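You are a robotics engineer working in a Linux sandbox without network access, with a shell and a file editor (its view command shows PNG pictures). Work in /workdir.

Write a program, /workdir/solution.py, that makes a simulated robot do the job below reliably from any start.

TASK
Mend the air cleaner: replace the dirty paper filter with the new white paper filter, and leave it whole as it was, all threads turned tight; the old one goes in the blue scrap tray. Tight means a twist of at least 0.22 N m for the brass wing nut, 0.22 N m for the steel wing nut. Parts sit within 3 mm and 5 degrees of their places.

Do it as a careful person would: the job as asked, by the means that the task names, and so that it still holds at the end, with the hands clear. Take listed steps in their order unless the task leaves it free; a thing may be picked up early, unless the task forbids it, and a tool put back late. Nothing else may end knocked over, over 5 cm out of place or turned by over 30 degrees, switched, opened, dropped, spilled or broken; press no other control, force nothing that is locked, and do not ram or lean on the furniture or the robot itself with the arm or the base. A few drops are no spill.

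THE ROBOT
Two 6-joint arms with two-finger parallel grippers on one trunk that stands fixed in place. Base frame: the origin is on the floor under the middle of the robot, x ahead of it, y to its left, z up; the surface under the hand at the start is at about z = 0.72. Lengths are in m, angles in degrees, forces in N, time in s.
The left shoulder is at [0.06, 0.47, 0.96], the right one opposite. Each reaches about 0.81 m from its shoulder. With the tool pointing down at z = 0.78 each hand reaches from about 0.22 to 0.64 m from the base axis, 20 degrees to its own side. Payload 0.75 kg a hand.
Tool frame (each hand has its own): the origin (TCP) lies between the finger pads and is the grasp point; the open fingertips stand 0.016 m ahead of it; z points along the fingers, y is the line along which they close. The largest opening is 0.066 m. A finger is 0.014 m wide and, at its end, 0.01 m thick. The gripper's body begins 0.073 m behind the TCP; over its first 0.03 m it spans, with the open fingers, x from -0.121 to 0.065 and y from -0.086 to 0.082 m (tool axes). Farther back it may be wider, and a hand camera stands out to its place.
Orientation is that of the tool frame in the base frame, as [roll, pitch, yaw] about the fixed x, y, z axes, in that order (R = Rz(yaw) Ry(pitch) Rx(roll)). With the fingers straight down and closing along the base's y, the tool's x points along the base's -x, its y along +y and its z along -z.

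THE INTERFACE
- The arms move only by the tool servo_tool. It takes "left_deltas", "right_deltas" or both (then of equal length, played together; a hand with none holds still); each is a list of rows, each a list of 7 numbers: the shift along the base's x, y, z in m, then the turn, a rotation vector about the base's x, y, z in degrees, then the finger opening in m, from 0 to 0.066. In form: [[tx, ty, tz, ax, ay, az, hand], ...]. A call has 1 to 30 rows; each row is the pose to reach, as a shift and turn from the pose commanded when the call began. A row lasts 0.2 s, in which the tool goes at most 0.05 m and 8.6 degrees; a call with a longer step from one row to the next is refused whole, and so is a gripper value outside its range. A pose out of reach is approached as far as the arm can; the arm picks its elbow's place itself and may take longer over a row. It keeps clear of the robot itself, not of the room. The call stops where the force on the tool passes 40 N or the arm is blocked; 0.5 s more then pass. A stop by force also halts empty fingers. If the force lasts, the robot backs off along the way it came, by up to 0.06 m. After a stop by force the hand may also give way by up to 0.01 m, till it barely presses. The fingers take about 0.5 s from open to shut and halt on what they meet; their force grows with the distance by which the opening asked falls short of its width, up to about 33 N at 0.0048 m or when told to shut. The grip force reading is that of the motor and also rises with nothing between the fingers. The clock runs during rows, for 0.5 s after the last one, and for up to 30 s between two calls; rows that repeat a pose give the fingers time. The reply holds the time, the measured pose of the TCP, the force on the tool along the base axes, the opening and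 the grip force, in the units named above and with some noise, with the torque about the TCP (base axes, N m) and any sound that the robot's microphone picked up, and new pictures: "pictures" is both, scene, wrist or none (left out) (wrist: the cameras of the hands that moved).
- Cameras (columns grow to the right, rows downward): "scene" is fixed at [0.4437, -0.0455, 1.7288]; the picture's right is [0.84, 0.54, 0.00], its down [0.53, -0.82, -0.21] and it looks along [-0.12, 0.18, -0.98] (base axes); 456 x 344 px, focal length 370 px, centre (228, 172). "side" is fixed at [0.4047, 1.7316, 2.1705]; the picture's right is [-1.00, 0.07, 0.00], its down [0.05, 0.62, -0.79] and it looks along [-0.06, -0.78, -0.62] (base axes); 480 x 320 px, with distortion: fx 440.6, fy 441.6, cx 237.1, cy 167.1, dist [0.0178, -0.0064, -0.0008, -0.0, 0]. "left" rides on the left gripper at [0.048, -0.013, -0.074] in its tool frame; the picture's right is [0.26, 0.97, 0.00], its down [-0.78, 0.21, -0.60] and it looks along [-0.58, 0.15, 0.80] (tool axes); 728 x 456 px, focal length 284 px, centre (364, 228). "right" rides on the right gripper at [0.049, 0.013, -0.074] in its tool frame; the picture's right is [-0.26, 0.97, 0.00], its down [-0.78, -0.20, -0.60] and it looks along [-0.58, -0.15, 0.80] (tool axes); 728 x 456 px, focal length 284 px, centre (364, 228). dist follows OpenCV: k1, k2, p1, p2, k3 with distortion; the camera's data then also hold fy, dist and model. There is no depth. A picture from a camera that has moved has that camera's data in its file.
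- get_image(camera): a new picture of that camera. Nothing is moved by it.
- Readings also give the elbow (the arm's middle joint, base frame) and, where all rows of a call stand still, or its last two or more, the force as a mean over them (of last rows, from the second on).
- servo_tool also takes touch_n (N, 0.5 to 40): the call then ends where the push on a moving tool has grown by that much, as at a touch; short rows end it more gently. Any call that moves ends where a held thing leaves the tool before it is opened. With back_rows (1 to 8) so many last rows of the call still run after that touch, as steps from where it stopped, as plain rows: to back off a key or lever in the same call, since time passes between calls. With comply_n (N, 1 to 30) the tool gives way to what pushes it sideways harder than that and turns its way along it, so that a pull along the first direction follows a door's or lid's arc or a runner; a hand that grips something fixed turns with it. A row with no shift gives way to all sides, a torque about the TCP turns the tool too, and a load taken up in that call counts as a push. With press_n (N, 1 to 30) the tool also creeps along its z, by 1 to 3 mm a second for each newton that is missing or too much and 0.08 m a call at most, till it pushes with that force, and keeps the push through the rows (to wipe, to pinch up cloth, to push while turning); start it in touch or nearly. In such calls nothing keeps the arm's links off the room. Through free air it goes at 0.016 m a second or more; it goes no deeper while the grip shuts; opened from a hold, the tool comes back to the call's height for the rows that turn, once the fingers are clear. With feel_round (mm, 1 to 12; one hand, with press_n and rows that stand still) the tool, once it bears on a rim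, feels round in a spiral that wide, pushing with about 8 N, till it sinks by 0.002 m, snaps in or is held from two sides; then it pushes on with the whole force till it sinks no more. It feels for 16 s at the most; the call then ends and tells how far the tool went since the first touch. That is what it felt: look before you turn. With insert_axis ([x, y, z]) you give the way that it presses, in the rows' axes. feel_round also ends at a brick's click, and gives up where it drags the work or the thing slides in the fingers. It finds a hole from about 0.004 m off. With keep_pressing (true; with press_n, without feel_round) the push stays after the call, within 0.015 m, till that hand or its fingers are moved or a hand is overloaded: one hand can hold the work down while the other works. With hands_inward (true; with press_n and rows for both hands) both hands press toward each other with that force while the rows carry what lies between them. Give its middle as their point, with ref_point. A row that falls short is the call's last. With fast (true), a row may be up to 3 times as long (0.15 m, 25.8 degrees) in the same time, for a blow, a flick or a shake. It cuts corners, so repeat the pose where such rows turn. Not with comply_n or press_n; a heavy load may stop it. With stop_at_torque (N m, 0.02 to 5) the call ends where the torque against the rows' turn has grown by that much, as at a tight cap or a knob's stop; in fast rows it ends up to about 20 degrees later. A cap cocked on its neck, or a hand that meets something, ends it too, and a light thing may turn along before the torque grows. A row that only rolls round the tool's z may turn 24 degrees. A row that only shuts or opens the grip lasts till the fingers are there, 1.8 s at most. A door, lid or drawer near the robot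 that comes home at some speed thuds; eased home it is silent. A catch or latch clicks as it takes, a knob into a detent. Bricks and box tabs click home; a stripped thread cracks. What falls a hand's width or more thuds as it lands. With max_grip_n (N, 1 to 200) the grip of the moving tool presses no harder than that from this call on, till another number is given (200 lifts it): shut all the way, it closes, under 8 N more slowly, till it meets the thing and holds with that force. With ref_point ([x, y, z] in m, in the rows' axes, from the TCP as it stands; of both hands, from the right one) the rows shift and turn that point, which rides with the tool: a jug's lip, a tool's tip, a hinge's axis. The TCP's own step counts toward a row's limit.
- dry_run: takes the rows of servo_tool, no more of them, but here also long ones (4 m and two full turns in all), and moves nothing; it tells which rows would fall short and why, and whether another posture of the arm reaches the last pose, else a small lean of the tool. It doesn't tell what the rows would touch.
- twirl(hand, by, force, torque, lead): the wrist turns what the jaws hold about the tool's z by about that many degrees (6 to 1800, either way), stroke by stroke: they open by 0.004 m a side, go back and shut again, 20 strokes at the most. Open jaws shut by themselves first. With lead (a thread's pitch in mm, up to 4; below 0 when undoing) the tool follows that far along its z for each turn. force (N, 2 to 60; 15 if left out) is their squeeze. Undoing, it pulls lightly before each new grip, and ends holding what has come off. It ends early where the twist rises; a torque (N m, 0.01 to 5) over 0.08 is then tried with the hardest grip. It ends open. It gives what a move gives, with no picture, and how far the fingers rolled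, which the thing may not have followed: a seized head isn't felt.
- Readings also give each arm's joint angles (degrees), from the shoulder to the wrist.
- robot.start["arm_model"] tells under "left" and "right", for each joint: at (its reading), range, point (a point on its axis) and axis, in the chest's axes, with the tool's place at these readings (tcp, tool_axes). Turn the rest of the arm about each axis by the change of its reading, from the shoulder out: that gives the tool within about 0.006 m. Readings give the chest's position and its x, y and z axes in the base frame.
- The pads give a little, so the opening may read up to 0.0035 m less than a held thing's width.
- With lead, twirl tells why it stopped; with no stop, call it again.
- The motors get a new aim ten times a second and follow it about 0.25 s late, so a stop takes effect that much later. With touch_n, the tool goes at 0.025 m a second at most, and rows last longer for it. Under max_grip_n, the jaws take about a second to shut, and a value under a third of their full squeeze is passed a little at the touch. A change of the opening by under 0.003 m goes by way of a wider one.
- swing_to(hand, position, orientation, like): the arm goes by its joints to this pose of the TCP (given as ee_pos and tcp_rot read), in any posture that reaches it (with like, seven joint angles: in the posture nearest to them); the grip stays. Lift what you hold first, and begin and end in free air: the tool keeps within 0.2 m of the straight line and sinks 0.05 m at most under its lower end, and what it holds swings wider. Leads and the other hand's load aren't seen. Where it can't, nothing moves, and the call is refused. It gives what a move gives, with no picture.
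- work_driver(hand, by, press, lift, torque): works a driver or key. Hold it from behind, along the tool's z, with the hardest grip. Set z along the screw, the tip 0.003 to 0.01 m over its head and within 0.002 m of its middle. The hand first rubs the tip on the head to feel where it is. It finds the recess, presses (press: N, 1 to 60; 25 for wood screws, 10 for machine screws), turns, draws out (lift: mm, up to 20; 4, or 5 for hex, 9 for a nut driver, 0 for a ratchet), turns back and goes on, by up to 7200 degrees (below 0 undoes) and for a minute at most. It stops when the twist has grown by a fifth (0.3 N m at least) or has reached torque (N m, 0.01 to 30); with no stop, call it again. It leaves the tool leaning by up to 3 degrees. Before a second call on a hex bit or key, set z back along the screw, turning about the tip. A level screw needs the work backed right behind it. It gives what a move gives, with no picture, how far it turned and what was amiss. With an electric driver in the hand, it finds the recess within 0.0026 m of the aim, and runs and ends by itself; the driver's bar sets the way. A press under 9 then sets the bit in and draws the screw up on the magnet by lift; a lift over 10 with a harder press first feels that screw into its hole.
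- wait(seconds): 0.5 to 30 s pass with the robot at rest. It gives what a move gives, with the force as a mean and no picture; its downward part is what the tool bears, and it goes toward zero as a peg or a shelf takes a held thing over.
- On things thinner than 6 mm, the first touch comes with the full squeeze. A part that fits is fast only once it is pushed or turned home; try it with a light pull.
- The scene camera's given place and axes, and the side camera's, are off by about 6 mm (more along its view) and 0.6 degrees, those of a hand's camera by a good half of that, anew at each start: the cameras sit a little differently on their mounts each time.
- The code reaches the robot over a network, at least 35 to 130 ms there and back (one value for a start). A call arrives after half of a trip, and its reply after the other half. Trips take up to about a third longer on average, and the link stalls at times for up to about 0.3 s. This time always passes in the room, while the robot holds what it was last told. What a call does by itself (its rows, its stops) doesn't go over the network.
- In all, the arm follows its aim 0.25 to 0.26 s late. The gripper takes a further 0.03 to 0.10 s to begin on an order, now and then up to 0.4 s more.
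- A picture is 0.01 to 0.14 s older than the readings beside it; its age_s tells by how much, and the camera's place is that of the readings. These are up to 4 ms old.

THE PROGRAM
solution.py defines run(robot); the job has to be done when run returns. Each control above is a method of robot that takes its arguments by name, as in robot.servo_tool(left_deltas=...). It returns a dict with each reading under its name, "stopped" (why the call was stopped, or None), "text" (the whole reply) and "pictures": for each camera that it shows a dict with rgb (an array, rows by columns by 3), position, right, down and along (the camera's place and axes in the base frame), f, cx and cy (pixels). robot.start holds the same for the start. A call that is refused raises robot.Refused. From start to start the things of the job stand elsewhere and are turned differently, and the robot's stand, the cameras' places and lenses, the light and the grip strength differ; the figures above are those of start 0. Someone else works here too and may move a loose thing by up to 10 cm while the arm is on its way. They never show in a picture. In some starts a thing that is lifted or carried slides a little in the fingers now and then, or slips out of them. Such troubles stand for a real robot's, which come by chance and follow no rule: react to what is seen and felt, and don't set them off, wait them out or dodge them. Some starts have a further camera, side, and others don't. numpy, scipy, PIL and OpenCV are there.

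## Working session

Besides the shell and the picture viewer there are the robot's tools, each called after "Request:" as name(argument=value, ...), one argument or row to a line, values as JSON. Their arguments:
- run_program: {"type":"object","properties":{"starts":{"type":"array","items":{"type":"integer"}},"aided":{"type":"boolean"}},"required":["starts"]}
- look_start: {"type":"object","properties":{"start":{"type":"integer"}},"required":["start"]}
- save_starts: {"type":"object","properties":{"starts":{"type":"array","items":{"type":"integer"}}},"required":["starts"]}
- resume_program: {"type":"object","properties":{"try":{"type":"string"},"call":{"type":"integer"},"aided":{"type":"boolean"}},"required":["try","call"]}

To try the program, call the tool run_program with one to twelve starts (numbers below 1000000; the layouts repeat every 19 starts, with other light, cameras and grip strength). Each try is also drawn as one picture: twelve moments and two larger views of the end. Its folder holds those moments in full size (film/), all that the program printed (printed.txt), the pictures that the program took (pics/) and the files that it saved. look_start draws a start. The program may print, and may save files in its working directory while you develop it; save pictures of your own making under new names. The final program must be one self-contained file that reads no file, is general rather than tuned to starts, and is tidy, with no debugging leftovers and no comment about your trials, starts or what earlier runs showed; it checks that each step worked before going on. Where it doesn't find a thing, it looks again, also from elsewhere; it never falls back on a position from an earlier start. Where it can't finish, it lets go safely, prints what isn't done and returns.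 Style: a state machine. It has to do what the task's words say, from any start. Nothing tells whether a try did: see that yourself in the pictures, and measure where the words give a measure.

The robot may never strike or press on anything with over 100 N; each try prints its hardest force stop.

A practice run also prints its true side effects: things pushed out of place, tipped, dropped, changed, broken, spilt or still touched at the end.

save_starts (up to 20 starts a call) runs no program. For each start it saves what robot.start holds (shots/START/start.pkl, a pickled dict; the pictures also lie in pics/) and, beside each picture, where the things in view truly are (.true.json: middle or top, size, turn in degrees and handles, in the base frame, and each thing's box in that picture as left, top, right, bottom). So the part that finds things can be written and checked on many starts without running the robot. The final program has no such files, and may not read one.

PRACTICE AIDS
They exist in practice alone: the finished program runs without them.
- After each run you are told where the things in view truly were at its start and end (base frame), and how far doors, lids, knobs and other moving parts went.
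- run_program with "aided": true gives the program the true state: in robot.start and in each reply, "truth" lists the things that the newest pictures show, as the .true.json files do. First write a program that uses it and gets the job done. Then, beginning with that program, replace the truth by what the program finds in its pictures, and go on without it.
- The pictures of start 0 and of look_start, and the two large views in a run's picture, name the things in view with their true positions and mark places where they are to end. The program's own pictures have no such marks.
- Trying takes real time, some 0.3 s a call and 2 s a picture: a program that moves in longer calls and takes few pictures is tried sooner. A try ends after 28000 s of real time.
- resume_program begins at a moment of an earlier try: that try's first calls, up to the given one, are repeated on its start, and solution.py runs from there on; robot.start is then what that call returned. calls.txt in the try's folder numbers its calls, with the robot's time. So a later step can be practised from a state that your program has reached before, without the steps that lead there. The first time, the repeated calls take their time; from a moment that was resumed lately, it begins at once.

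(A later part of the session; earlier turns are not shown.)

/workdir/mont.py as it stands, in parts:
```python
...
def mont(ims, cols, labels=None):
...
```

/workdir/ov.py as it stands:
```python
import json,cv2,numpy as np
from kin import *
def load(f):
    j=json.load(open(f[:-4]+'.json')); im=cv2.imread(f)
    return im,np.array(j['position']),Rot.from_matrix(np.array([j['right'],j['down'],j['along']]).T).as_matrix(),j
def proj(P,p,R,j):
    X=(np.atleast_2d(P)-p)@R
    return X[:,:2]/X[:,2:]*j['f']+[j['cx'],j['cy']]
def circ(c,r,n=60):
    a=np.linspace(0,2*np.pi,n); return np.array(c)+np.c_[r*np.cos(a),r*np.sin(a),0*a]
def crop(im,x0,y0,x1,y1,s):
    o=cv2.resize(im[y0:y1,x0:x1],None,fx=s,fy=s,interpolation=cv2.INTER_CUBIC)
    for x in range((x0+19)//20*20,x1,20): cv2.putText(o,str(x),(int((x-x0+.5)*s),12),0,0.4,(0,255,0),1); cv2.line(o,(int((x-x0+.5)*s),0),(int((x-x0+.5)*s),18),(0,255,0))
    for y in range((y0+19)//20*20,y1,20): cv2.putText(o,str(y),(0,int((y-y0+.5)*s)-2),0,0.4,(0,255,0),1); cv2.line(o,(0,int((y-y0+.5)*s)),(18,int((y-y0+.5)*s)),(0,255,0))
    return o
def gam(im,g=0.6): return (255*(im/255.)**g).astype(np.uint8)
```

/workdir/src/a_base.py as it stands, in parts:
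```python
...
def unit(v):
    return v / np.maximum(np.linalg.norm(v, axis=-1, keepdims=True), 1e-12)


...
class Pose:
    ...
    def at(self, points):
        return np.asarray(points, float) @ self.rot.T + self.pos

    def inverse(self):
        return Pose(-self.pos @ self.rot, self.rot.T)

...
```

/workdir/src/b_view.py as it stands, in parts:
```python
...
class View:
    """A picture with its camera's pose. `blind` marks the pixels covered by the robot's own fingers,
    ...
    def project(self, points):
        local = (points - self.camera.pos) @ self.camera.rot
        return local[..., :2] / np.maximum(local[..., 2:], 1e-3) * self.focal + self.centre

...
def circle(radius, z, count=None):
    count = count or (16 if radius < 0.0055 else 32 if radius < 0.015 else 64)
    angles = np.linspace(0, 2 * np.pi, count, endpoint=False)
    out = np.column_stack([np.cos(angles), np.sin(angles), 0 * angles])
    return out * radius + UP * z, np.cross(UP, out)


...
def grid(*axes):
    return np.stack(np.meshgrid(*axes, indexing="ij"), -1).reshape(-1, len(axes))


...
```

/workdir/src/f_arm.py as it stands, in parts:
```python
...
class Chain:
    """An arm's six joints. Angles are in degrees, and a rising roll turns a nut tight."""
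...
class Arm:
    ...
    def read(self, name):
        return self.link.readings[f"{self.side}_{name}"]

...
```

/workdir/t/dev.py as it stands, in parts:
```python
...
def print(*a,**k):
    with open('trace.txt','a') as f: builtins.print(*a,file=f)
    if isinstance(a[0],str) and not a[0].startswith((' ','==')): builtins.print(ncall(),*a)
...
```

```bash
cd /workdir; cat > t/handshape.py <<'E'
exec(open('/workdir/off.py').read())
from mont import mont
from ov import gam
ims=[];lab=[]
for i in [0,1,2,3,4,5,6,7,8,9,10,11,12,13,14,15,16,17,18,95,96,97,98,99,100]:
    s=pickle.load(open(f'shots/{i}/start.pkl','rb'))
    for cam in ('side',):
        if cam not in s['pictures']: continue
        v=View(s['pictures'][cam]); d=[]
        for side in ('left','right'):
            T=Pose(s[side+'_ee_pos'],Rotation.from_euler('xyz',s[side+'_tcp_rot'],degrees=True).as_matrix()); d.append((np.linalg.norm(T.pos-v.camera.pos),T))
        dist,T=min(d,key=lambda e:e[0]); u=v.project(T.at([0,0,-0.08])).astype(int); R=int(0.2*v.focal[0]/dist)
        im=cv2.copyMakeBorder(gam(v.rgb[:,:,::-1],0.6),200,200,200,200,0)[u[1]+200-R:u[1]+200+R,u[0]+200-R:u[0]+200+R]
        if im.size==0: continue
        sc=440/(2*R); im=cv2.resize(im,(440,440),interpolation=cv2.INTER_CUBIC)
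        for p in T.at(grid([-0.121,0.065],[-0.086,0.082],[-0.073,-0.103])):
            q=((v.project(p)-u+R)*sc).astype(int); cv2.circle(im,tuple(q),2,(0,0,255),-1)
        q=((v.project(T.pos)-u+R)*sc).astype(int); cv2.circle(im,tuple(q),2,(0,255,0),-1)
        ims.append(im); lab.append(f'{i} {dist:.1f} {np.round(T.inverse().rot@unit(v.camera.pos-T.pos),1)}')
print(len(ims)); cv2.imwrite('tmp/a.png',mont(ims[:12],4,lab[:12]))
s=pickle.load(open('shots/0/start.pkl','rb')); print(s['arm_model']['left']['range'],s['arm_model']['left']['at']); c=Chain(s,'left'); print(c.low,c.high,c.upper,c.fore,c.hand,c.shoulder)
E
python3 t/handshape.py
```

```text
25
[[-175.0, 175.0], [-104.0, 70.0], [0.0, 0.0], [2.0, 178.0], [-175.0, 175.0], [-105.0, 126.0], [-175.0, 175.0]] [49.67, 4.17, 0.0, 76.56, -0.05, 99.92, 49.54]
[-175.      -92.7877   -9.2123 -175.     -105.     -175.    ] [175.      81.2123 166.7877 175.     126.     175.    ] 0.30586577121345243 0.3000371143708725 0.19971234313381833 [0.06   0.4701 0.9602]
```

View /workdir/tmp/a.png

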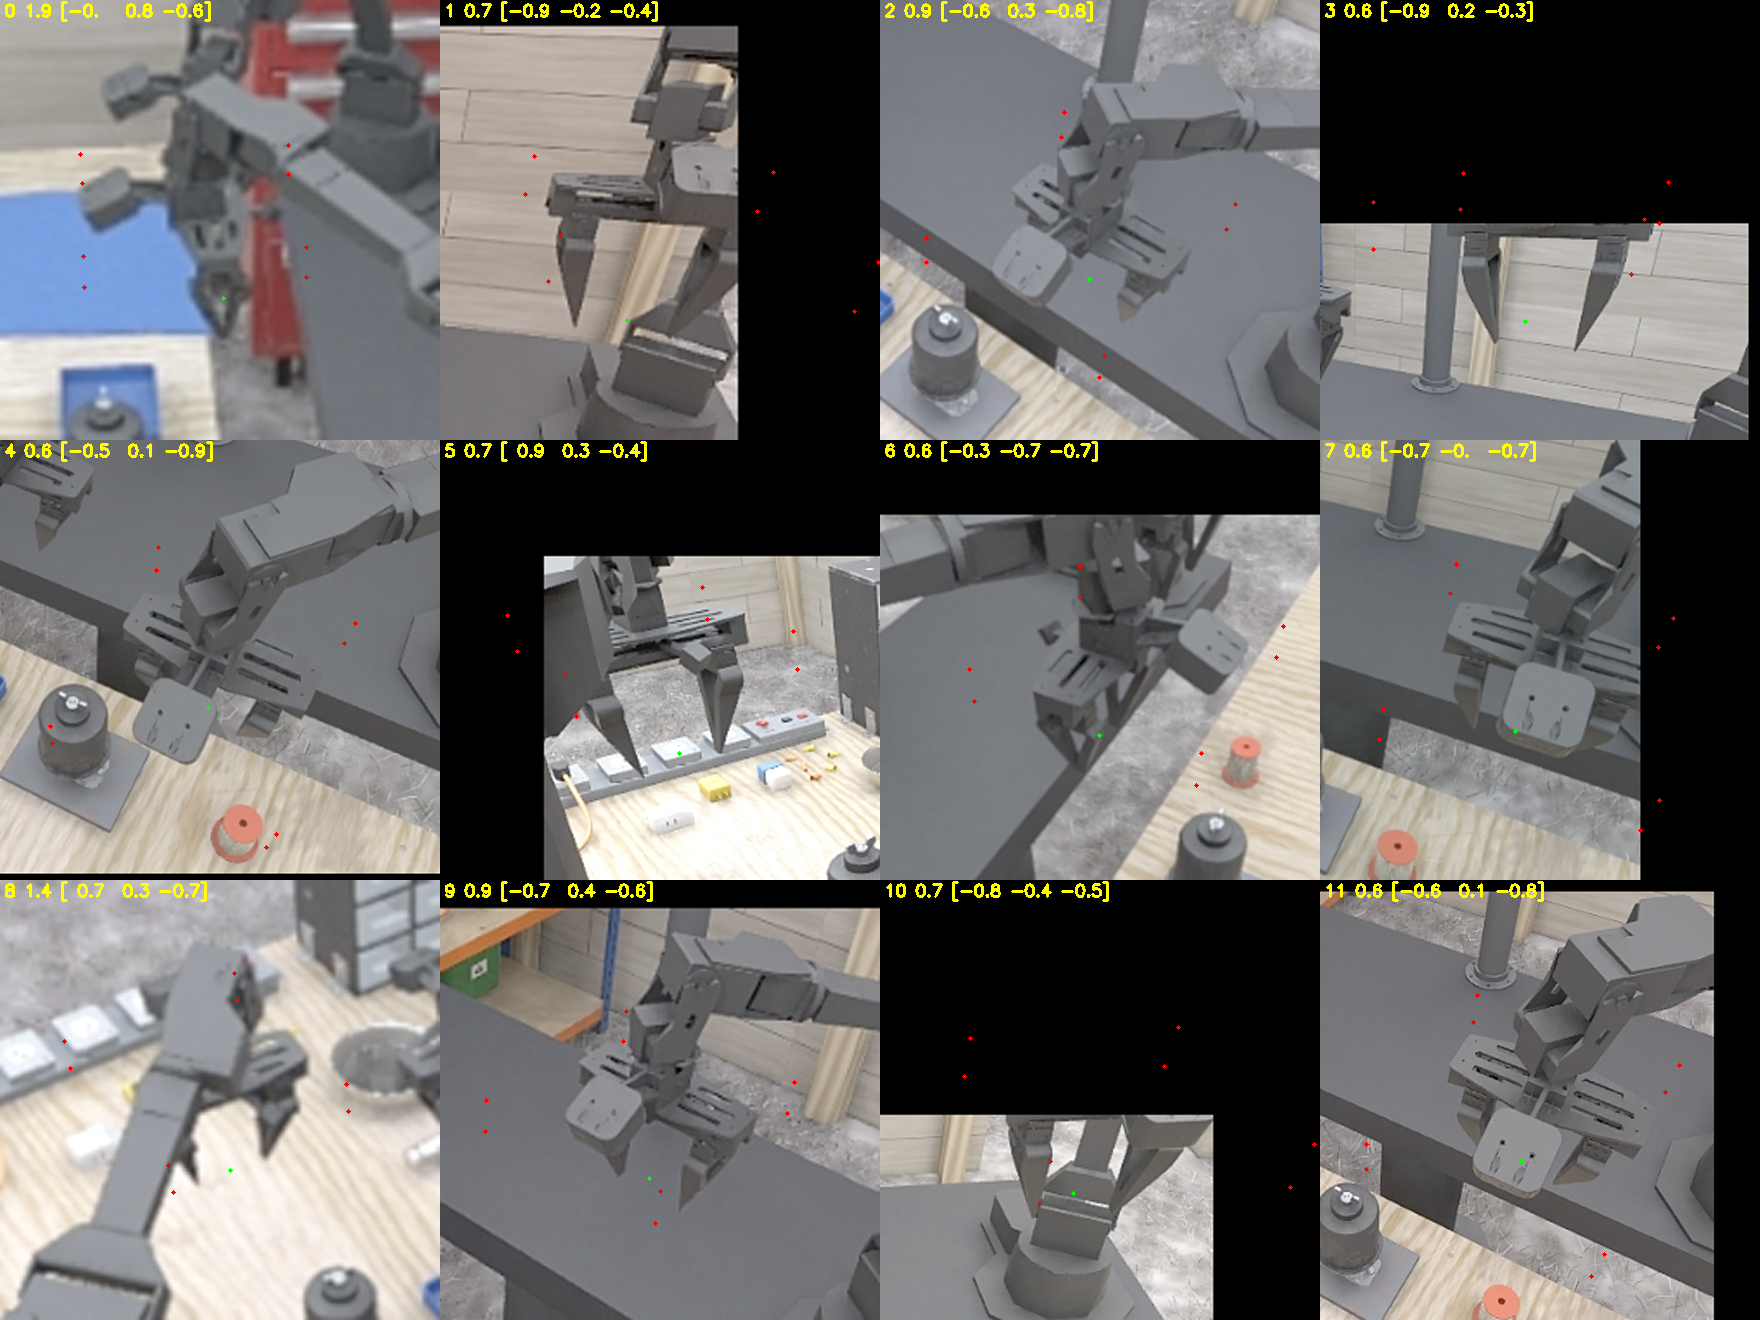

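```bash
cd /workdir && wc -l src/*.py && cat mk.sh && ls runs | tail -5 && cat src/a_base.py src/b_view.py
```

```text
   84 src/a_base.py
  306 src/b_view.py
   52 src/c_fingers.py
  189 src/d_things.py
  249 src/f_arm.py
   95 src/g_eye.py
  173 src/h_world.py
   95 src/i_plan.py
  479 src/j_job.py
 1722 total
#!/bin/bash
# usage: mk.sh tail.py
cd /workdir; cat src/*.py devh.py "$@" > solution.py; python3 -m py_compile solution.py && echo built
031_start42
031_start43
031_start44
031_start47
031_start53
import copy
from collections import Counter
from contextlib import suppress
from dataclasses import dataclass
from enum import Enum, auto

import cv2
import numpy as np
from scipy.spatial.transform import Rotation

UP = np.array([0.0, 0.0, 1.0])


# ---------------------------------------------------------------- geometry

def turn(vector):
    """Rotation matrix of a rotation vector in radians."""
    return cv2.Rodrigues(np.asarray(vector, float))[0]


def turn_vector(matrix):
    return Rotation.from_matrix(matrix).as_rotvec()


def about_z(degrees):
    return turn(UP * np.radians(degrees))


def about_y(degrees):
    return turn([0, np.radians(degrees), 0])


def unit(v):
    return v / np.maximum(np.linalg.norm(v, axis=-1, keepdims=True), 1e-12)


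def wrap(angle, period=360.0):
    return (angle + period / 2) % period - period / 2


def bearing(v):
    return float(np.degrees(np.arctan2(v[1], v[0])))


def angle_between(a, b):
    return float(np.degrees(np.arccos(np.clip(unit(a) @ unit(b), -1, 1))))


def tilt_onto(a, b):
    """The smallest rotation that takes direction a to direction b."""
    return turn(unit(np.cross(a, b)) * np.radians(angle_between(a, b)))


def in_batches(function, rows, size):
    return np.concatenate([function(batch) for batch in np.array_split(rows, len(rows) // size + 1)])


class Pose:
    def __init__(self, pos=(0, 0, 0), rot=None):
        self.pos = np.array(pos, float)
        self.rot = np.eye(3) if rot is None else np.array(rot, float)

    def __matmul__(self, other):
        return Pose(self.at(other.pos), self.rot @ other.rot)

    def at(self, points):
        return np.asarray(points, float) @ self.rot.T + self.pos

    def inverse(self):
        return Pose(-self.pos @ self.rot, self.rot.T)

    def shifted(self, step):
        return Pose(self.pos + step, self.rot)

    def turned(self, rot, pivot):
        return Pose(pivot + rot @ (self.pos - pivot), rot @ self.rot)

    @property
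    def axis(self):
        return self.rot[:, 2]

    @property
    def yaw(self):
        return bearing(self.rot[:, 0])


# ---------------------------------------------------------------- pictures

SKIN = 0.0002
NO_SHIFT = np.zeros((1, 3))


class View:
    """A picture with its camera's pose. `blind` marks the pixels covered by the robot's own fingers,
    and `screen` is whatever else is known to stand in the way."""

    def __init__(self, picture):
        self.rgb = np.ascontiguousarray(picture["rgb"][:, :, :3]).astype(np.uint8)
        axes = np.array([picture["right"], picture["down"], picture["along"]], float).T
        self.camera = Pose(picture["position"], Rotation.from_matrix(axes).as_matrix())
        self.focal = np.array([picture["f"], picture.get("fy", picture["f"])], float)
        self.centre = np.array([picture["cx"], picture["cy"]], float) - 0.5
        self.soft = cv2.GaussianBlur(self.rgb.astype(np.float32), (0, 0), 0.7)
        self.blind = np.zeros(self.rgb.shape[:2], np.uint8)
        self.screen = Shape()
        self._slopes = {}

    def behind(self, shape, pose):
        view = copy.copy(self)
        view.screen = self.screen + shape.placed(pose)
        return view

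    def project(self, points):
        local = (points - self.camera.pos) @ self.camera.rot
        return local[..., :2] / np.maximum(local[..., 2:], 1e-3) * self.focal + self.centre

    def clear(self, pixels, margin=3):
        rows, cols = self.blind.shape
        x, y = np.round(pixels[..., 0]).astype(int), np.round(pixels[..., 1]).astype(int)
        inside = (x >= margin) & (x < cols - margin) & (y >= margin) & (y < rows - margin)
        return inside & (self.blind[np.clip(y, 0, rows - 1), np.clip(x, 0, cols - 1)] == 0)

    def sample(self, pixels, image=None):
        """Values at a two-dimensional array of pixels."""
        return cv2.remap(self.soft if image is None else image, pixels.astype(np.float32), None, cv2.INTER_LINEAR,
                         borderMode=cv2.BORDER_REPLICATE)

    def share(self, points, shifts, colour):
        """For each shift of some points, the share of those in view that have a colour."""
        def of_batch(batch):
            moved = points + batch[:, None]
            pixels, hidden = self.project(moved), self.screen.hides(moved.reshape(-1, 3), self.camera.pos)
            seen = self.clear(pixels, 0) & ~hidden.reshape(len(batch), -1)
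            return (colour(*np.moveaxis(self.sample(pixels), -1, 0)) & seen).sum(1) / np.maximum(seen.sum(1), 3)
        return in_batches(of_batch, shifts, 4000)

    def edge_field(self, blur):
        """Edge directions as doubled-angle vectors, of length near 1 at any clear edge."""
        if blur not in self._slopes:
            tone = cv2.GaussianBlur(np.log(self.soft + 30), (0, 0), 0.6)
            gx, gy = (cv2.Sobel(tone, cv2.CV_32F, *d, scale=1 / 8) for d in ((1, 0), (0, 1)))
            field = np.dstack([(gx * gx - gy * gy).mean(2), 2 * (gx * gy).mean(2)])
            size = np.linalg.norm(field, axis=2, keepdims=True)
            field = field / (size + 0.06 ** 2) * (self.blind == 0)[:, :, None]
            self._slopes[blur] = cv2.GaussianBlur(field.astype(np.float32), (0, 0), blur)
        return self._slopes[blur]


class Tube:
    """An upright cylinder, with a bore if one is given. `shows` names the edges that stand out."""

    def __init__(self, radius, low, high, bore=0.0, shows="top foot sides bore"):
        self.radius, self.low, self.high, self.bore, self.shows = radius, low, high, bore, shows.split()

    def edges(self, eye):
        """Points on the edges as seen from the eye, and the edges' directions."""
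        rings = {"top": (self.radius, self.high), "foot": (self.radius, self.low),
                 "bore": (self.bore, self.high), "depth": (self.bore, self.low)}
        found = [circle(*rings[name]) for name in self.shows if name in rings and rings[name][0] > 0]
        distance = np.hypot(*eye[:2])
        if "sides" in self.shows and distance > 1.1 * self.radius:
            for side in (-1, 1):
                angle = np.arctan2(eye[1], eye[0]) + side * np.arccos(self.radius / distance)
                foot = self.radius * np.array([np.cos(angle), np.sin(angle), 0])
                found.append(line(foot + UP * self.low, foot + UP * self.high))
        return found

    def hides(self, points, eye):
        ray = eye - points
        rise = np.where(np.abs(ray[:, 2]) < 1e-9, 1e-9, ray[:, 2])
        ends = np.sort(np.clip((np.array([[self.low + SKIN], [self.high - SKIN]]) - points[:, 2]) / rise, 0, 1), axis=0)
        nearest = -(points[:, :2] * ray[:, :2]).sum(1) / np.maximum((ray[:, :2] ** 2).sum(1), 1e-12)
        shares = np.vstack([ends, np.clip(nearest, *ends)])
        gaps = np.linalg.norm(points[:, :2] + shares[:, :, None] * ray[:, :2], axis=2)
        margin = np.where(shares * np.linalg.norm(ray, axis=1) > 0.012, 0.0008, -SKIN)
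        in_bore = np.all(gaps[:2] < self.bore - margin[:2], axis=0) & (self.bore > 0)
        return (ends[1] > ends[0]) & (gaps[2] < self.radius + margin[2]) & ~in_bore


class Dome:
    """A rounded shoulder, given as rings of (radius, height). Only its outline stands out."""

    def __init__(self, *rings):
        self.radii, self.heights = np.array(rings).T

    def edges(self, eye):
        out, along = circle(1.0, 0)
        widest = np.argmax((self.radii - (out @ eye)[:, None]) / np.maximum(eye[2] - self.heights, 1e-3), axis=1)
        return [(out * self.radii[widest, None] + UP * self.heights[widest, None], along)]

    def hides(self, points, eye):
        return np.any([Tube(radius - 2 * SKIN, self.heights[0], height).hides(points, eye)
                       for radius, height in zip(self.radii[1:], self.heights[1:])], axis=0)


class Slab:
    """A convex polygon, its corners in counter-clockwise order, drawn out between two heights."""

    def __init__(self, corners, low, high):
        corners = np.asarray(corners, float)
        self.bottom, self.top = (np.column_stack([corners, np.full(len(corners), z)]) for z in (low, high))
        self.normals = np.vstack([unit(np.cross(np.roll(self.top, -1, 0) - self.top, UP)), UP, -UP])
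        self.offsets = np.r_[(self.normals[:-2] * self.top).sum(1), high, -low]

    def edges(self, eye):
        """Points on the slab's outline as seen from the eye, and the outline's directions."""
        *sides, top, bottom = self.normals @ eye > self.offsets
        found = []
        for i, side in enumerate(sides):
            for face, corners in ((top, self.top), (bottom, self.bottom)):
                if face != side:
                    found.append(line(corners[i], corners[(i + 1) % len(sides)]))
            if side != sides[i - 1]:
                found.append(line(self.bottom[i], self.top[i]))
        return found

    def hides(self, points, eye):
        outside = points @ self.normals.T - self.offsets + SKIN
        leaving = (eye - points) @ self.normals.T
        shares = -outside / np.where(np.abs(leaving) < 1e-12, 1e-12, leaving)
        return np.where(leaving < 0, shares, 0).max(1).clip(0) < np.where(leaving >= 0, shares, 1).min(1)


def line(a, b, count=None):
    count = count or int(np.clip(np.linalg.norm(b - a) / 0.0017, 2, 14))
    return a + (b - a) * ((np.arange(count) + 0.5) / count)[:, None], np.tile(unit(b - a), (count, 1))


def circle(radius, z, count=None):
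    count = count or (16 if radius < 0.0055 else 32 if radius < 0.015 else 64)
    angles = np.linspace(0, 2 * np.pi, count, endpoint=False)
    out = np.column_stack([np.cos(angles), np.sin(angles), 0 * angles])
    return out * radius + UP * z, np.cross(UP, out)


class Shape:
    """Named solids, each with its pose, that may hide each other."""

    def __init__(self, *pieces):
        self.pieces = [(name, solid, pose[0] if pose else Pose()) for name, solid, *pose in pieces]

    def __add__(self, other):
        return Shape(*self.pieces, *other.pieces)

    def placed(self, pose):
        return Shape(*[(name, solid, pose @ own) for name, solid, own in self.pieces])

    @property
    def names(self):
        return [name for name, _, _ in self.pieces]

    def edges(self, eye, names=None):
        found = [(pose.at(points), along @ pose.rot.T)
                 for name, solid, pose in self.pieces if names is None or name in names
                 for points, along in solid.edges(pose.inverse().at(eye))]
        return [np.concatenate(column) for column in zip(*found)]

    def hides(self, points, eye):
        hidden = np.zeros(len(points), bool)
        for _, solid, pose in self.pieces:
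            hidden |= solid.hides(pose.inverse().at(points), pose.inverse().at(eye))
        return hidden


def trace(view, shape, pose, parts=None):
    """A shape's visible edge points in the base frame, and their directions."""
    eye = pose.inverse().at(view.camera.pos)
    points, along = shape.edges(eye, parts)
    keep = ~shape.hides(points, eye) & ~view.screen.hides(pose.at(points), view.camera.pos)
    return pose.at(points[keep]), along[keep] @ pose.rot.T


def picture_normals(view, points, along):
    pixels = view.project(points)
    tangent = unit(view.project(points + along * 1e-4) - pixels)
    return pixels, tangent[..., ::-1] * [1, -1]


def nearest_edges(view, pixels, normals, reach):
    """For each pixel, the distance along its normal to the best edge, and that edge's clearness."""
    t = np.arange(-reach - 1, reach + 1.01, 0.5)
    line = pixels[:, None] + t[None, :, None] * normals[:, None]
    side = (normals[:, ::-1] * [1, -1])[:, None]
    profile = sum(view.sample(line + side * s) for s in (-1.2, 0, 1.2)) / 3
    slope = np.linalg.norm(profile[:, 2:] - profile[:, :-2], axis=2)
    before, here, after = slope[:, :-2], slope[:, 1:-1], slope[:, 2:]
    strength = here / (profile[:, 2:-2].mean(2) + 30)
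    score = ((here >= before) & (here > after) & view.clear(line[:, 2:-2], 1)) * strength / (strength + 0.1)
    k = np.argmax(score * np.exp(-0.5 * (t[2:-2] / (0.8 * reach)) ** 2), axis=1)
    pick = np.arange(len(k)), k
    bend = np.minimum(before[pick] - 2 * here[pick] + after[pick], -1e-6)
    offset = t[2:-2][k] + 0.5 * np.clip(0.5 * (before[pick] - after[pick]) / bend, -1, 1)
    return offset, np.clip(score[pick] * 3 - 0.25, 0, 1)


def fit(view, shape, pose, pivot, shift_sd, turn_sd, reaches=(5, 3, 2, 2), parts=None, prior=None):
    """Moves a shape onto the picture's edges. The spreads (m, degrees; one value or one for each of
    the shape's own axes) say how far it may stray from the prior pose. Returns the pose and its
    support: the share of its points that lie on an edge."""
    prior = prior or pose
    spread = np.r_[np.broadcast_to(shift_sd, 3), np.radians(np.broadcast_to(turn_sd, 3))] + 1e-7
    support = 0.0
    for reach in reaches:
        points, along = trace(view, shape, pose, parts)
        pixels, normals = picture_normals(view, points, along)
        seen = view.clear(pixels)
        if seen.sum() < 6:
            return pose, 0.0
        points, pixels, normals = points[seen], pixels[seen], normals[seen]
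        offset, clearness = nearest_edges(view, pixels, normals, reach)
        arm = points - pose.at(pivot)
        motions = list(prior.rot.T) + [np.cross(axis, arm) for axis in prior.rot.T]
        slopes = np.column_stack([((view.project(points + m * 1e-5) - pixels) * normals).sum(1) * 1e5
                                  for m in motions])
        strayed = np.r_[(pose.at(pivot) - prior.at(pivot)) @ prior.rot,
                        turn_vector(pose.rot @ prior.rot.T) @ prior.rot]
        step = np.zeros(6)
        for width in np.geomspace(reach, max(0.6, reach / 4), 5):
            weight = clearness / (1 + ((offset - slopes @ step) / width) ** 2) ** 2
            step = np.linalg.solve((slopes.T * weight) @ slopes + np.diag(spread ** -2.0),
                                   (slopes.T * weight) @ offset - strayed / spread ** 2)
        pose = pose.turned(turn(prior.rot @ step[3:]), pose.at(pivot)).shifted(prior.rot @ step[:3])
        support = float(np.mean((np.abs(offset - slopes @ step) < 1.0) & (clearness > 0.2)))
    return pose, support


def best_of(fits, enough=0.88):
    """The best of a series of (pose, support), which is broken off at one that is good enough."""
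    best = None, 0.0
    for pose, support in fits:
        if support > best[1]:
            best = pose, support
        if support > enough:
            break
    return best


def agreement(view, points, along, blur):
    """How well sets of edge points (sets, points, 3) lie along the picture's edges, one score a set."""
    pixels, normals = picture_normals(view, points, along)
    doubled = np.stack([normals[..., 0] ** 2 - normals[..., 1] ** 2, 2 * normals[..., 0] * normals[..., 1]], -1)
    return ((view.sample(pixels, view.edge_field(blur)) * doubled).sum(-1) * view.clear(pixels, 0)).mean(1)


def grid(*axes):
    return np.stack(np.meshgrid(*axes, indexing="ij"), -1).reshape(-1, len(axes))


def span(half, step):
    count = int(np.ceil(half / step))
    return np.arange(-count, count + 1) * step


def best_shifts(view, shape, pose, shifts, parts=None, blur=1.5):
    """The shape at each of the shifts, best first, with its score."""
    points, along = trace(view, shape, pose, parts)
    if len(points) == 0:
        return shifts, np.zeros(len(shifts))
    scores = in_batches(lambda batch: agreement(view, points + batch[:, None], along, blur), shifts, 300)
    order = np.argsort(-scores)
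    return shifts[order], scores[order]


def likely_poses(view, shape, pose, shifts, apart, parts=None, count=3):
    """The few shifts of a pose in which a shape lies best on the picture's edges, some way apart."""
    ranked = best_shifts(view, shape, pose, shifts, parts)[0]
    for _ in range(count):
        if len(ranked):
            yield pose.shifted(ranked[0])
            ranked = ranked[np.linalg.norm(ranked - ranked[0], axis=1) > apart]


def sight_shifts(view, point, across, depth, depth_step=0.004):
    """A grid of shifts across and along the line of sight to a point, about two pixels apart."""
    sight = point - view.camera.pos
    step = 2.0 * np.linalg.norm(sight) / view.focal[0]
    axes = tilt_onto(view.camera.axis, sight) @ view.camera.rot
    return grid(span(across, step), span(across, step), span(depth, depth_step)) @ axes.T


def best_turn(view, shape, pose, pivot, degrees, parts, blur=1.5):
    """The pose, turned about the pivot by up to so many degrees, in which the parts fit best."""
    points, along = trace(view, shape, pose, parts)
    if len(points) == 0:
        return pose
    centre = pose.at(pivot)
    vectors = np.radians(grid(span(degrees, 0.7), span(degrees, 0.7), span(degrees, 1.5))) @ pose.rot.T
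    turns = Rotation.from_rotvec(vectors).as_matrix().transpose(0, 2, 1)
    scores = in_batches(lambda batch: agreement(view, (points - centre) @ batch + centre, along @ batch, blur), turns, 300)
    return pose.turned(turns[np.argmax(scores)].T, centre)
```

```bash
cd /workdir && cat src/c_fingers.py src/d_things.py
```

```text
# ---------------------------------------------------------------- the robot's own fingers

TIP_Z = 0.0163
TIP_NEAR_X, TIP_FAR_X = 0.0072, -0.0026


class Fingers:
    """The fingers' edges that a hand camera sees."""

    def __init__(self, opening):
        self.opening = opening

    def edges(self, eye):
        found = []
        for side in (-1, 1):
            near = np.array([TIP_NEAR_X, side * self.opening / 2, TIP_Z])
            far = np.array([TIP_FAR_X, side * self.opening / 2, TIP_Z])
            found.append(line(0.9 * near + 0.1 * far, 0.1 * near + 0.9 * far, 8))
            back = np.array([-0.361, side * 0.1, -1])
            found.append(line(far + back * 0.002, far + back * 0.04, 16))
            near, back = near + [0, side * 0.0021, 0], np.array([0.2045, side * 0.429, -1])
            found.append(line(near + back * 0.002, near + back * 0.028, 16))
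        return found

    def hides(self, points, eye):
        return np.zeros(len(points), bool)


def finger_mask(view, tool, opening):
    """The pixels that the fingers cover, with a small margin."""
    mask = np.zeros(view.blind.shape, np.uint8)
    for side in (-1, 1):
        corners = np.array([[TIP_NEAR_X, 0, TIP_Z], [TIP_FAR_X, 0, TIP_Z], [TIP_NEAR_X, 0.0021, TIP_Z],
                            [-0.0315, 0.008, -0.064], [0.012, 0, -0.02], [0.0146, 0.0176, -0.02],
                            [0.022, 0.004, -0.025], [0.024, 0.035, -0.032], [0.02, 0.06, -0.05],
                            [0.01, 0.0, -0.06], [0.0, 0.06, -0.06]])
        pixels = view.project(tool.at((corners + [0, opening / 2, 0]) * [1, side, 1]))
        for piece in (pixels[[0, 1, 2, 3, 4, 5, 9]], pixels[3:]):
            cv2.fillConvexPoly(mask, cv2.convexHull(np.clip(piece, -4000, 4000).astype(np.int32)), 1)
    return cv2.dilate(mask, np.ones((5, 5), np.uint8))


def find_fingers(view, tool, opening):
    """Where the fingers show in a hand camera's picture, as the pose of the tool; None if unclear."""
    shape = Shape(("fingers", Fingers(opening)))
    shifts, _ = best_shifts(view, shape, tool, sight_shifts(view, tool.at([0, 0, 0.012]), 0.012, 0.018, 0.0015),
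                            blur=1.0)
    eye = tool.inverse().at(view.camera.pos)
    pose, support = fit(view, shape, tool.shifted(shifts[0]), eye, 0.005, 0.3)
    return pose if support > 0.7 else None


# ---------------------------------------------------------------- the things of the job

BENCH_Z = 0.72
STUD_TOP = 0.181


def glaring(r, g, b):
    return (r > 250) & (g > 240) & (b > 235)


def wooden(r, g, b):
    return (r > 110) & (r > 0.99 * g) & (r < 1.35 * g) & (r > 1.04 * b) & (g > 0.98 * b) & (g < 1.65 * b) | glaring(r, g, b)


def grey(r, g, b):
    return np.maximum(r, b) < 1.35 * np.minimum(g, np.minimum(r, b)) + 8


def dark(r, g, b):
    return grey(r, g, b) & (g < 150)


def blue(r, g, b):
    return (b > 1.25 * r + 8) & (b > 1.1 * g)


def orange(r, g, b):
    return (r > 1.5 * g) & (r > 1.6 * b) & (r > 120)


def rusty(r, g, b):
    return (r > 1.18 * g) & (g < 1.3 * b) & (r < 2 * g)


def yellow(r, g, b):
    return (g > 1.4 * b) & (r < 1.5 * g)


@dataclass(eq=False)
class Thing:
    """What a thing looks like. Its origin is the middle of its underside."""
    name: str
    shape: Shape
    radius: float
    height: float
    rings: list  # the solids that look the same however it is turned
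    paints: list  # (radius, height, colour, least share) of circles of known colour on or round it
    is_round: bool = True

    def painted(self, view, pose, shifts, count=None):
        """For each shift of the pose, whether the (first so many) colours are right, and by how much."""
        shares = np.array([view.share(pose.at(circle(radius, z, 16)[0]), shifts, colour) - least
                           for radius, z, colour, least in self.paints[:count]])
        return shares.min(0) >= 0, shares.mean(0)


@dataclass(eq=False)
class Part(Thing):
    """A loose part of the cleaner. `seat` and `gate` are heights of its origin over the bench."""
    seat: float = 0.0  # where it belongs
    gate: float = 0.0  # where it first fits closely on its way down
    mouth: float = 0.0  # the height on the part of the opening that fits there
    play: float = 0.0  # how far off the middle that opening may be
    pad: float = 0.0  # the height on the part at which the finger pads take it
    width: float = 0.0
    opening: float = 0.066
    squeeze: float = 200.0
    pitch: float = 0.0
    travel: float = 0.0  # the length of thread between resting on the stud and tight


def oblong(x, y):
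    return np.array([[1, 1], [-1, 1], [-1, -1], [1, -1]]) * [x, y]


def wing_nut(radius, height, bore):
    wing = Slab([(0.0074, 0.0026), (0.0148, 0.0052), (0.0187, 0.0121), (0.0167, 0.0174), (0.0094, 0.0168),
                 (0.0055, 0.009)], -0.0018, 0.0018)
    upright = turn([np.pi / 2, 0, 0])
    return Shape(("boss", Tube(radius, 0, height, bore)), ("wings", wing, Pose(rot=upright)),
                 ("wings", wing, Pose(rot=about_z(180) @ upright)))


def paper_filter(name, colour):
    shape = Shape(("sole", Tube(0.029, 0, 0.004, shows="top foot")),
                  ("pleats", Tube(0.0213, 0.004, 0.058, shows="sides")),
                  ("cap", Tube(0.0227, 0.058, 0.06, 0.0046, "top bore")))
    return Part(name, shape, 0.029, 0.06, ["cap"], [(0.014, 0.06, colour, 0.6)],
                seat=0.066, gate=0.124, mouth=0.057, play=0.0024, pad=0.054, width=0.0445, squeeze=16)


BASE = Thing(
    "air cleaner", Shape(("plate", Slab(oblong(0.08, 0.06), 0, 0.0124)),
                         ("flange", Tube(0.0451, 0.062, 0.07, 0.0411, "top bore")),
                         ("floor", Tube(0.0445, 0.062, 0.066, shows="")),
                         ("spigot", Tube(0.011, 0.066, 0.074, shows="top foot")),
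                         ("stud", Tube(0.0039, 0.074, 0.137, shows="sides")),
                         ("stud", Tube(0.0029, 0.137, 0.1798, shows="sides")),
                         ("tip", Tube(0.0019, 0.1798, STUD_TOP, shows="top"))),
    0.046, STUD_TOP, ["flange", "tip"], [(0.043, 0.07, grey, 0.5), (0.115, 0, wooden, 0.3)], is_round=False)
TRAY = Thing(
    "scrap tray", Shape(("walls", Slab(oblong(0.064, 0.054), 0, 0.03))),
    0.075, 0.03, [], [(0.045, 0.02, blue, 0.75), (0.095, 0, wooden, 0.4)], is_round=False)
COVER = Part(
    "cover", Shape(("skirt", Tube(0.0398, 0, 0.08, shows="sides")),
                   ("skirt", Dome((0.0398, 0), (0.0397, 0.08), (0.0365, 0.0873))),
                   ("lid", Tube(0.0365, 0.08, 0.0873, shows="top")),
                   ("knob", Tube(0.0199, 0.0896, 0.1014, shows="top foot sides")),
                   ("hole", Tube(0.01, 0.1, 0.102, 0.0038, "bore"))),
    0.04, 0.102, ["lid", "knob"], [(0.029, 0.088, dark, 0.7)],
    seat=0.066, gate=0.096, mouth=0.085, play=0.0018, pad=0.1, width=0.0394)
SLEEVE = Part(
    "foam sleeve", Shape(("foam", Tube(0.0289, 0, 0.044, 0.0236, "top foot sides bore depth"))),
    0.029, 0.044, ["foam"], [(0.0263, 0.044, yellow, 0.6)],
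    seat=0.07, gate=0.126, play=0.0009, pad=0.036, width=0.057, squeeze=14)
STEEL_NUT = Part(
    "steel wing nut", wing_nut(0.0071, 0.0086, 0.0033), 0.019, 0.018, ["boss"],
    [(0.0052, 0.0086, grey, 0.4), (0.026, 0, wooden, 0.2)], is_round=False,
    seat=0.168, gate=STUD_TOP, play=0.0013, pad=0.0115, width=0.013, opening=0.046, pitch=0.001, travel=0.007)
BRASS_NUT = Part(
    "brass wing nut", wing_nut(0.0079, 0.0092, 0.0043), 0.019, 0.018, ["boss"],
    [(0.0061, 0.0092, yellow, 0.4), (0.026, 0, wooden, 0.2)], is_round=False,
    seat=0.126, gate=STUD_TOP, play=0.0022, pad=0.0115, width=0.0147, opening=0.046, pitch=0.00125, travel=0.0078)
OLD_FILTER = paper_filter("dirty filter", rusty)
NEW_FILTER = paper_filter("new filter", orange)


def best_yaw(view, shape, pose, shifts, parts=None, step=10):
    """The pose, shifted and turned about its own axis, in which a shape lies best on the picture's edges."""
    tries = []
    for yaw in np.arange(-90, 90, step):
        turned = pose @ Pose(rot=about_z(yaw))
        ranked, scores = best_shifts(view, shape, turned, shifts, parts)
        tries.append((scores[0], turned.shifted(ranked[0])))
    return max(tries, key=lambda entry: entry[0])[1]


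def find_standing(view, thing, guess, reach, sink=0.003):
    """Looks for a thing that stands within reach of a guess, its height known to within `sink`.
    Returns its pose, or None."""
    top = np.array([0, 0, thing.height])
    step = 1.5 * np.linalg.norm(guess.at(top) - view.camera.pos) / view.focal[0]
    shifts = grid(span(reach, step), span(reach, step), [0]) @ guess.rot.T
    shifts = shifts[view.clear(view.project(guess.at(top) + shifts))]
    if len(shifts) == 0:
        return None
    right, scores = thing.painted(view, guess, shifts)
    shifts, scores = shifts[right], 0.3 * scores[right]
    if thing.rings and len(shifts):
        points, along = thing.shape.edges(UP, thing.rings)
        points, along = guess.at(points), along @ guess.rot.T
        scores += in_batches(lambda batch: agreement(view, points + batch[:, None], along, 1.5), shifts, 500)
    found = []
    while len(shifts) and len(found) < 6:
        pose = guess.shifted(shifts[np.argmax(scores)])
        others = np.linalg.norm(shifts - shifts[np.argmax(scores)], axis=1) > 0.6 * thing.radius
        shifts, scores = shifts[others], scores[others]
        near = sight_shifts(view, pose.at(top), (2 if thing.rings else 5) * step, 2 * sink, max(sink, 0.003))
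        if thing.is_round:
            pose = pose.shifted(best_shifts(view, thing.shape, pose, near)[0][0])
        else:
            pose = best_yaw(view, thing.shape, pose, near)
        pose, support = fit(view, thing.shape, pose, top, (0.01, 0.01, sink), (1.2, 1.2, 8), reaches=(3, 3, 2, 2))
        found.append((support * thing.painted(view, pose, NO_SHIFT)[0][0], pose))
        if found[-1][0] > 0.8:
            break
    support, pose = max(found, key=lambda entry: entry[0], default=(0, None))
    return pose if support > 0.6 else None


def find_tray(view, guess, reach):
    """Where the tray is within reach of a guess, told from where its blue ends; None if it isn't there."""
    shifts, rim = grid(span(reach, 0.002), span(reach, 0.002), [0]), TRAY.shape.edges(UP)[0]
    inside, outside = (view.share(guess.at(rim * [size, size, 1]), shifts, blue) for size in (0.92, 1.12))
    scores = inside - outside
    return guess.shifted(shifts[scores > scores.max() - 0.03].mean(0)) if scores.max() > 0.8 else None


def locate(view, shape, guess, pivot, across, tilt, parts=None, rings=None):
    """Fits of a shape that is at most `across` m and `tilt` degrees from a guess, the likeliest first. Given rings
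    round the pivot, it finds those first and then swings the rest into place."""
    near = sight_shifts(view, guess.at(pivot), across, min(across, 0.03), max(0.002, across / 6))
    for pose in likely_poses(view, shape, guess, near, across / 3, rings or parts):
        if rings:
            pose, _ = fit(view, shape, pose, pivot, 0.01, 0.01, (4, 3), rings)
            pose = best_turn(view, shape, pose, pivot, tilt, parts)
        yield fit(view, shape, pose, pivot, across / 2, (tilt / 2, tilt / 2, 5), (4, 3, 2, 2), parts, prior=guess)
```

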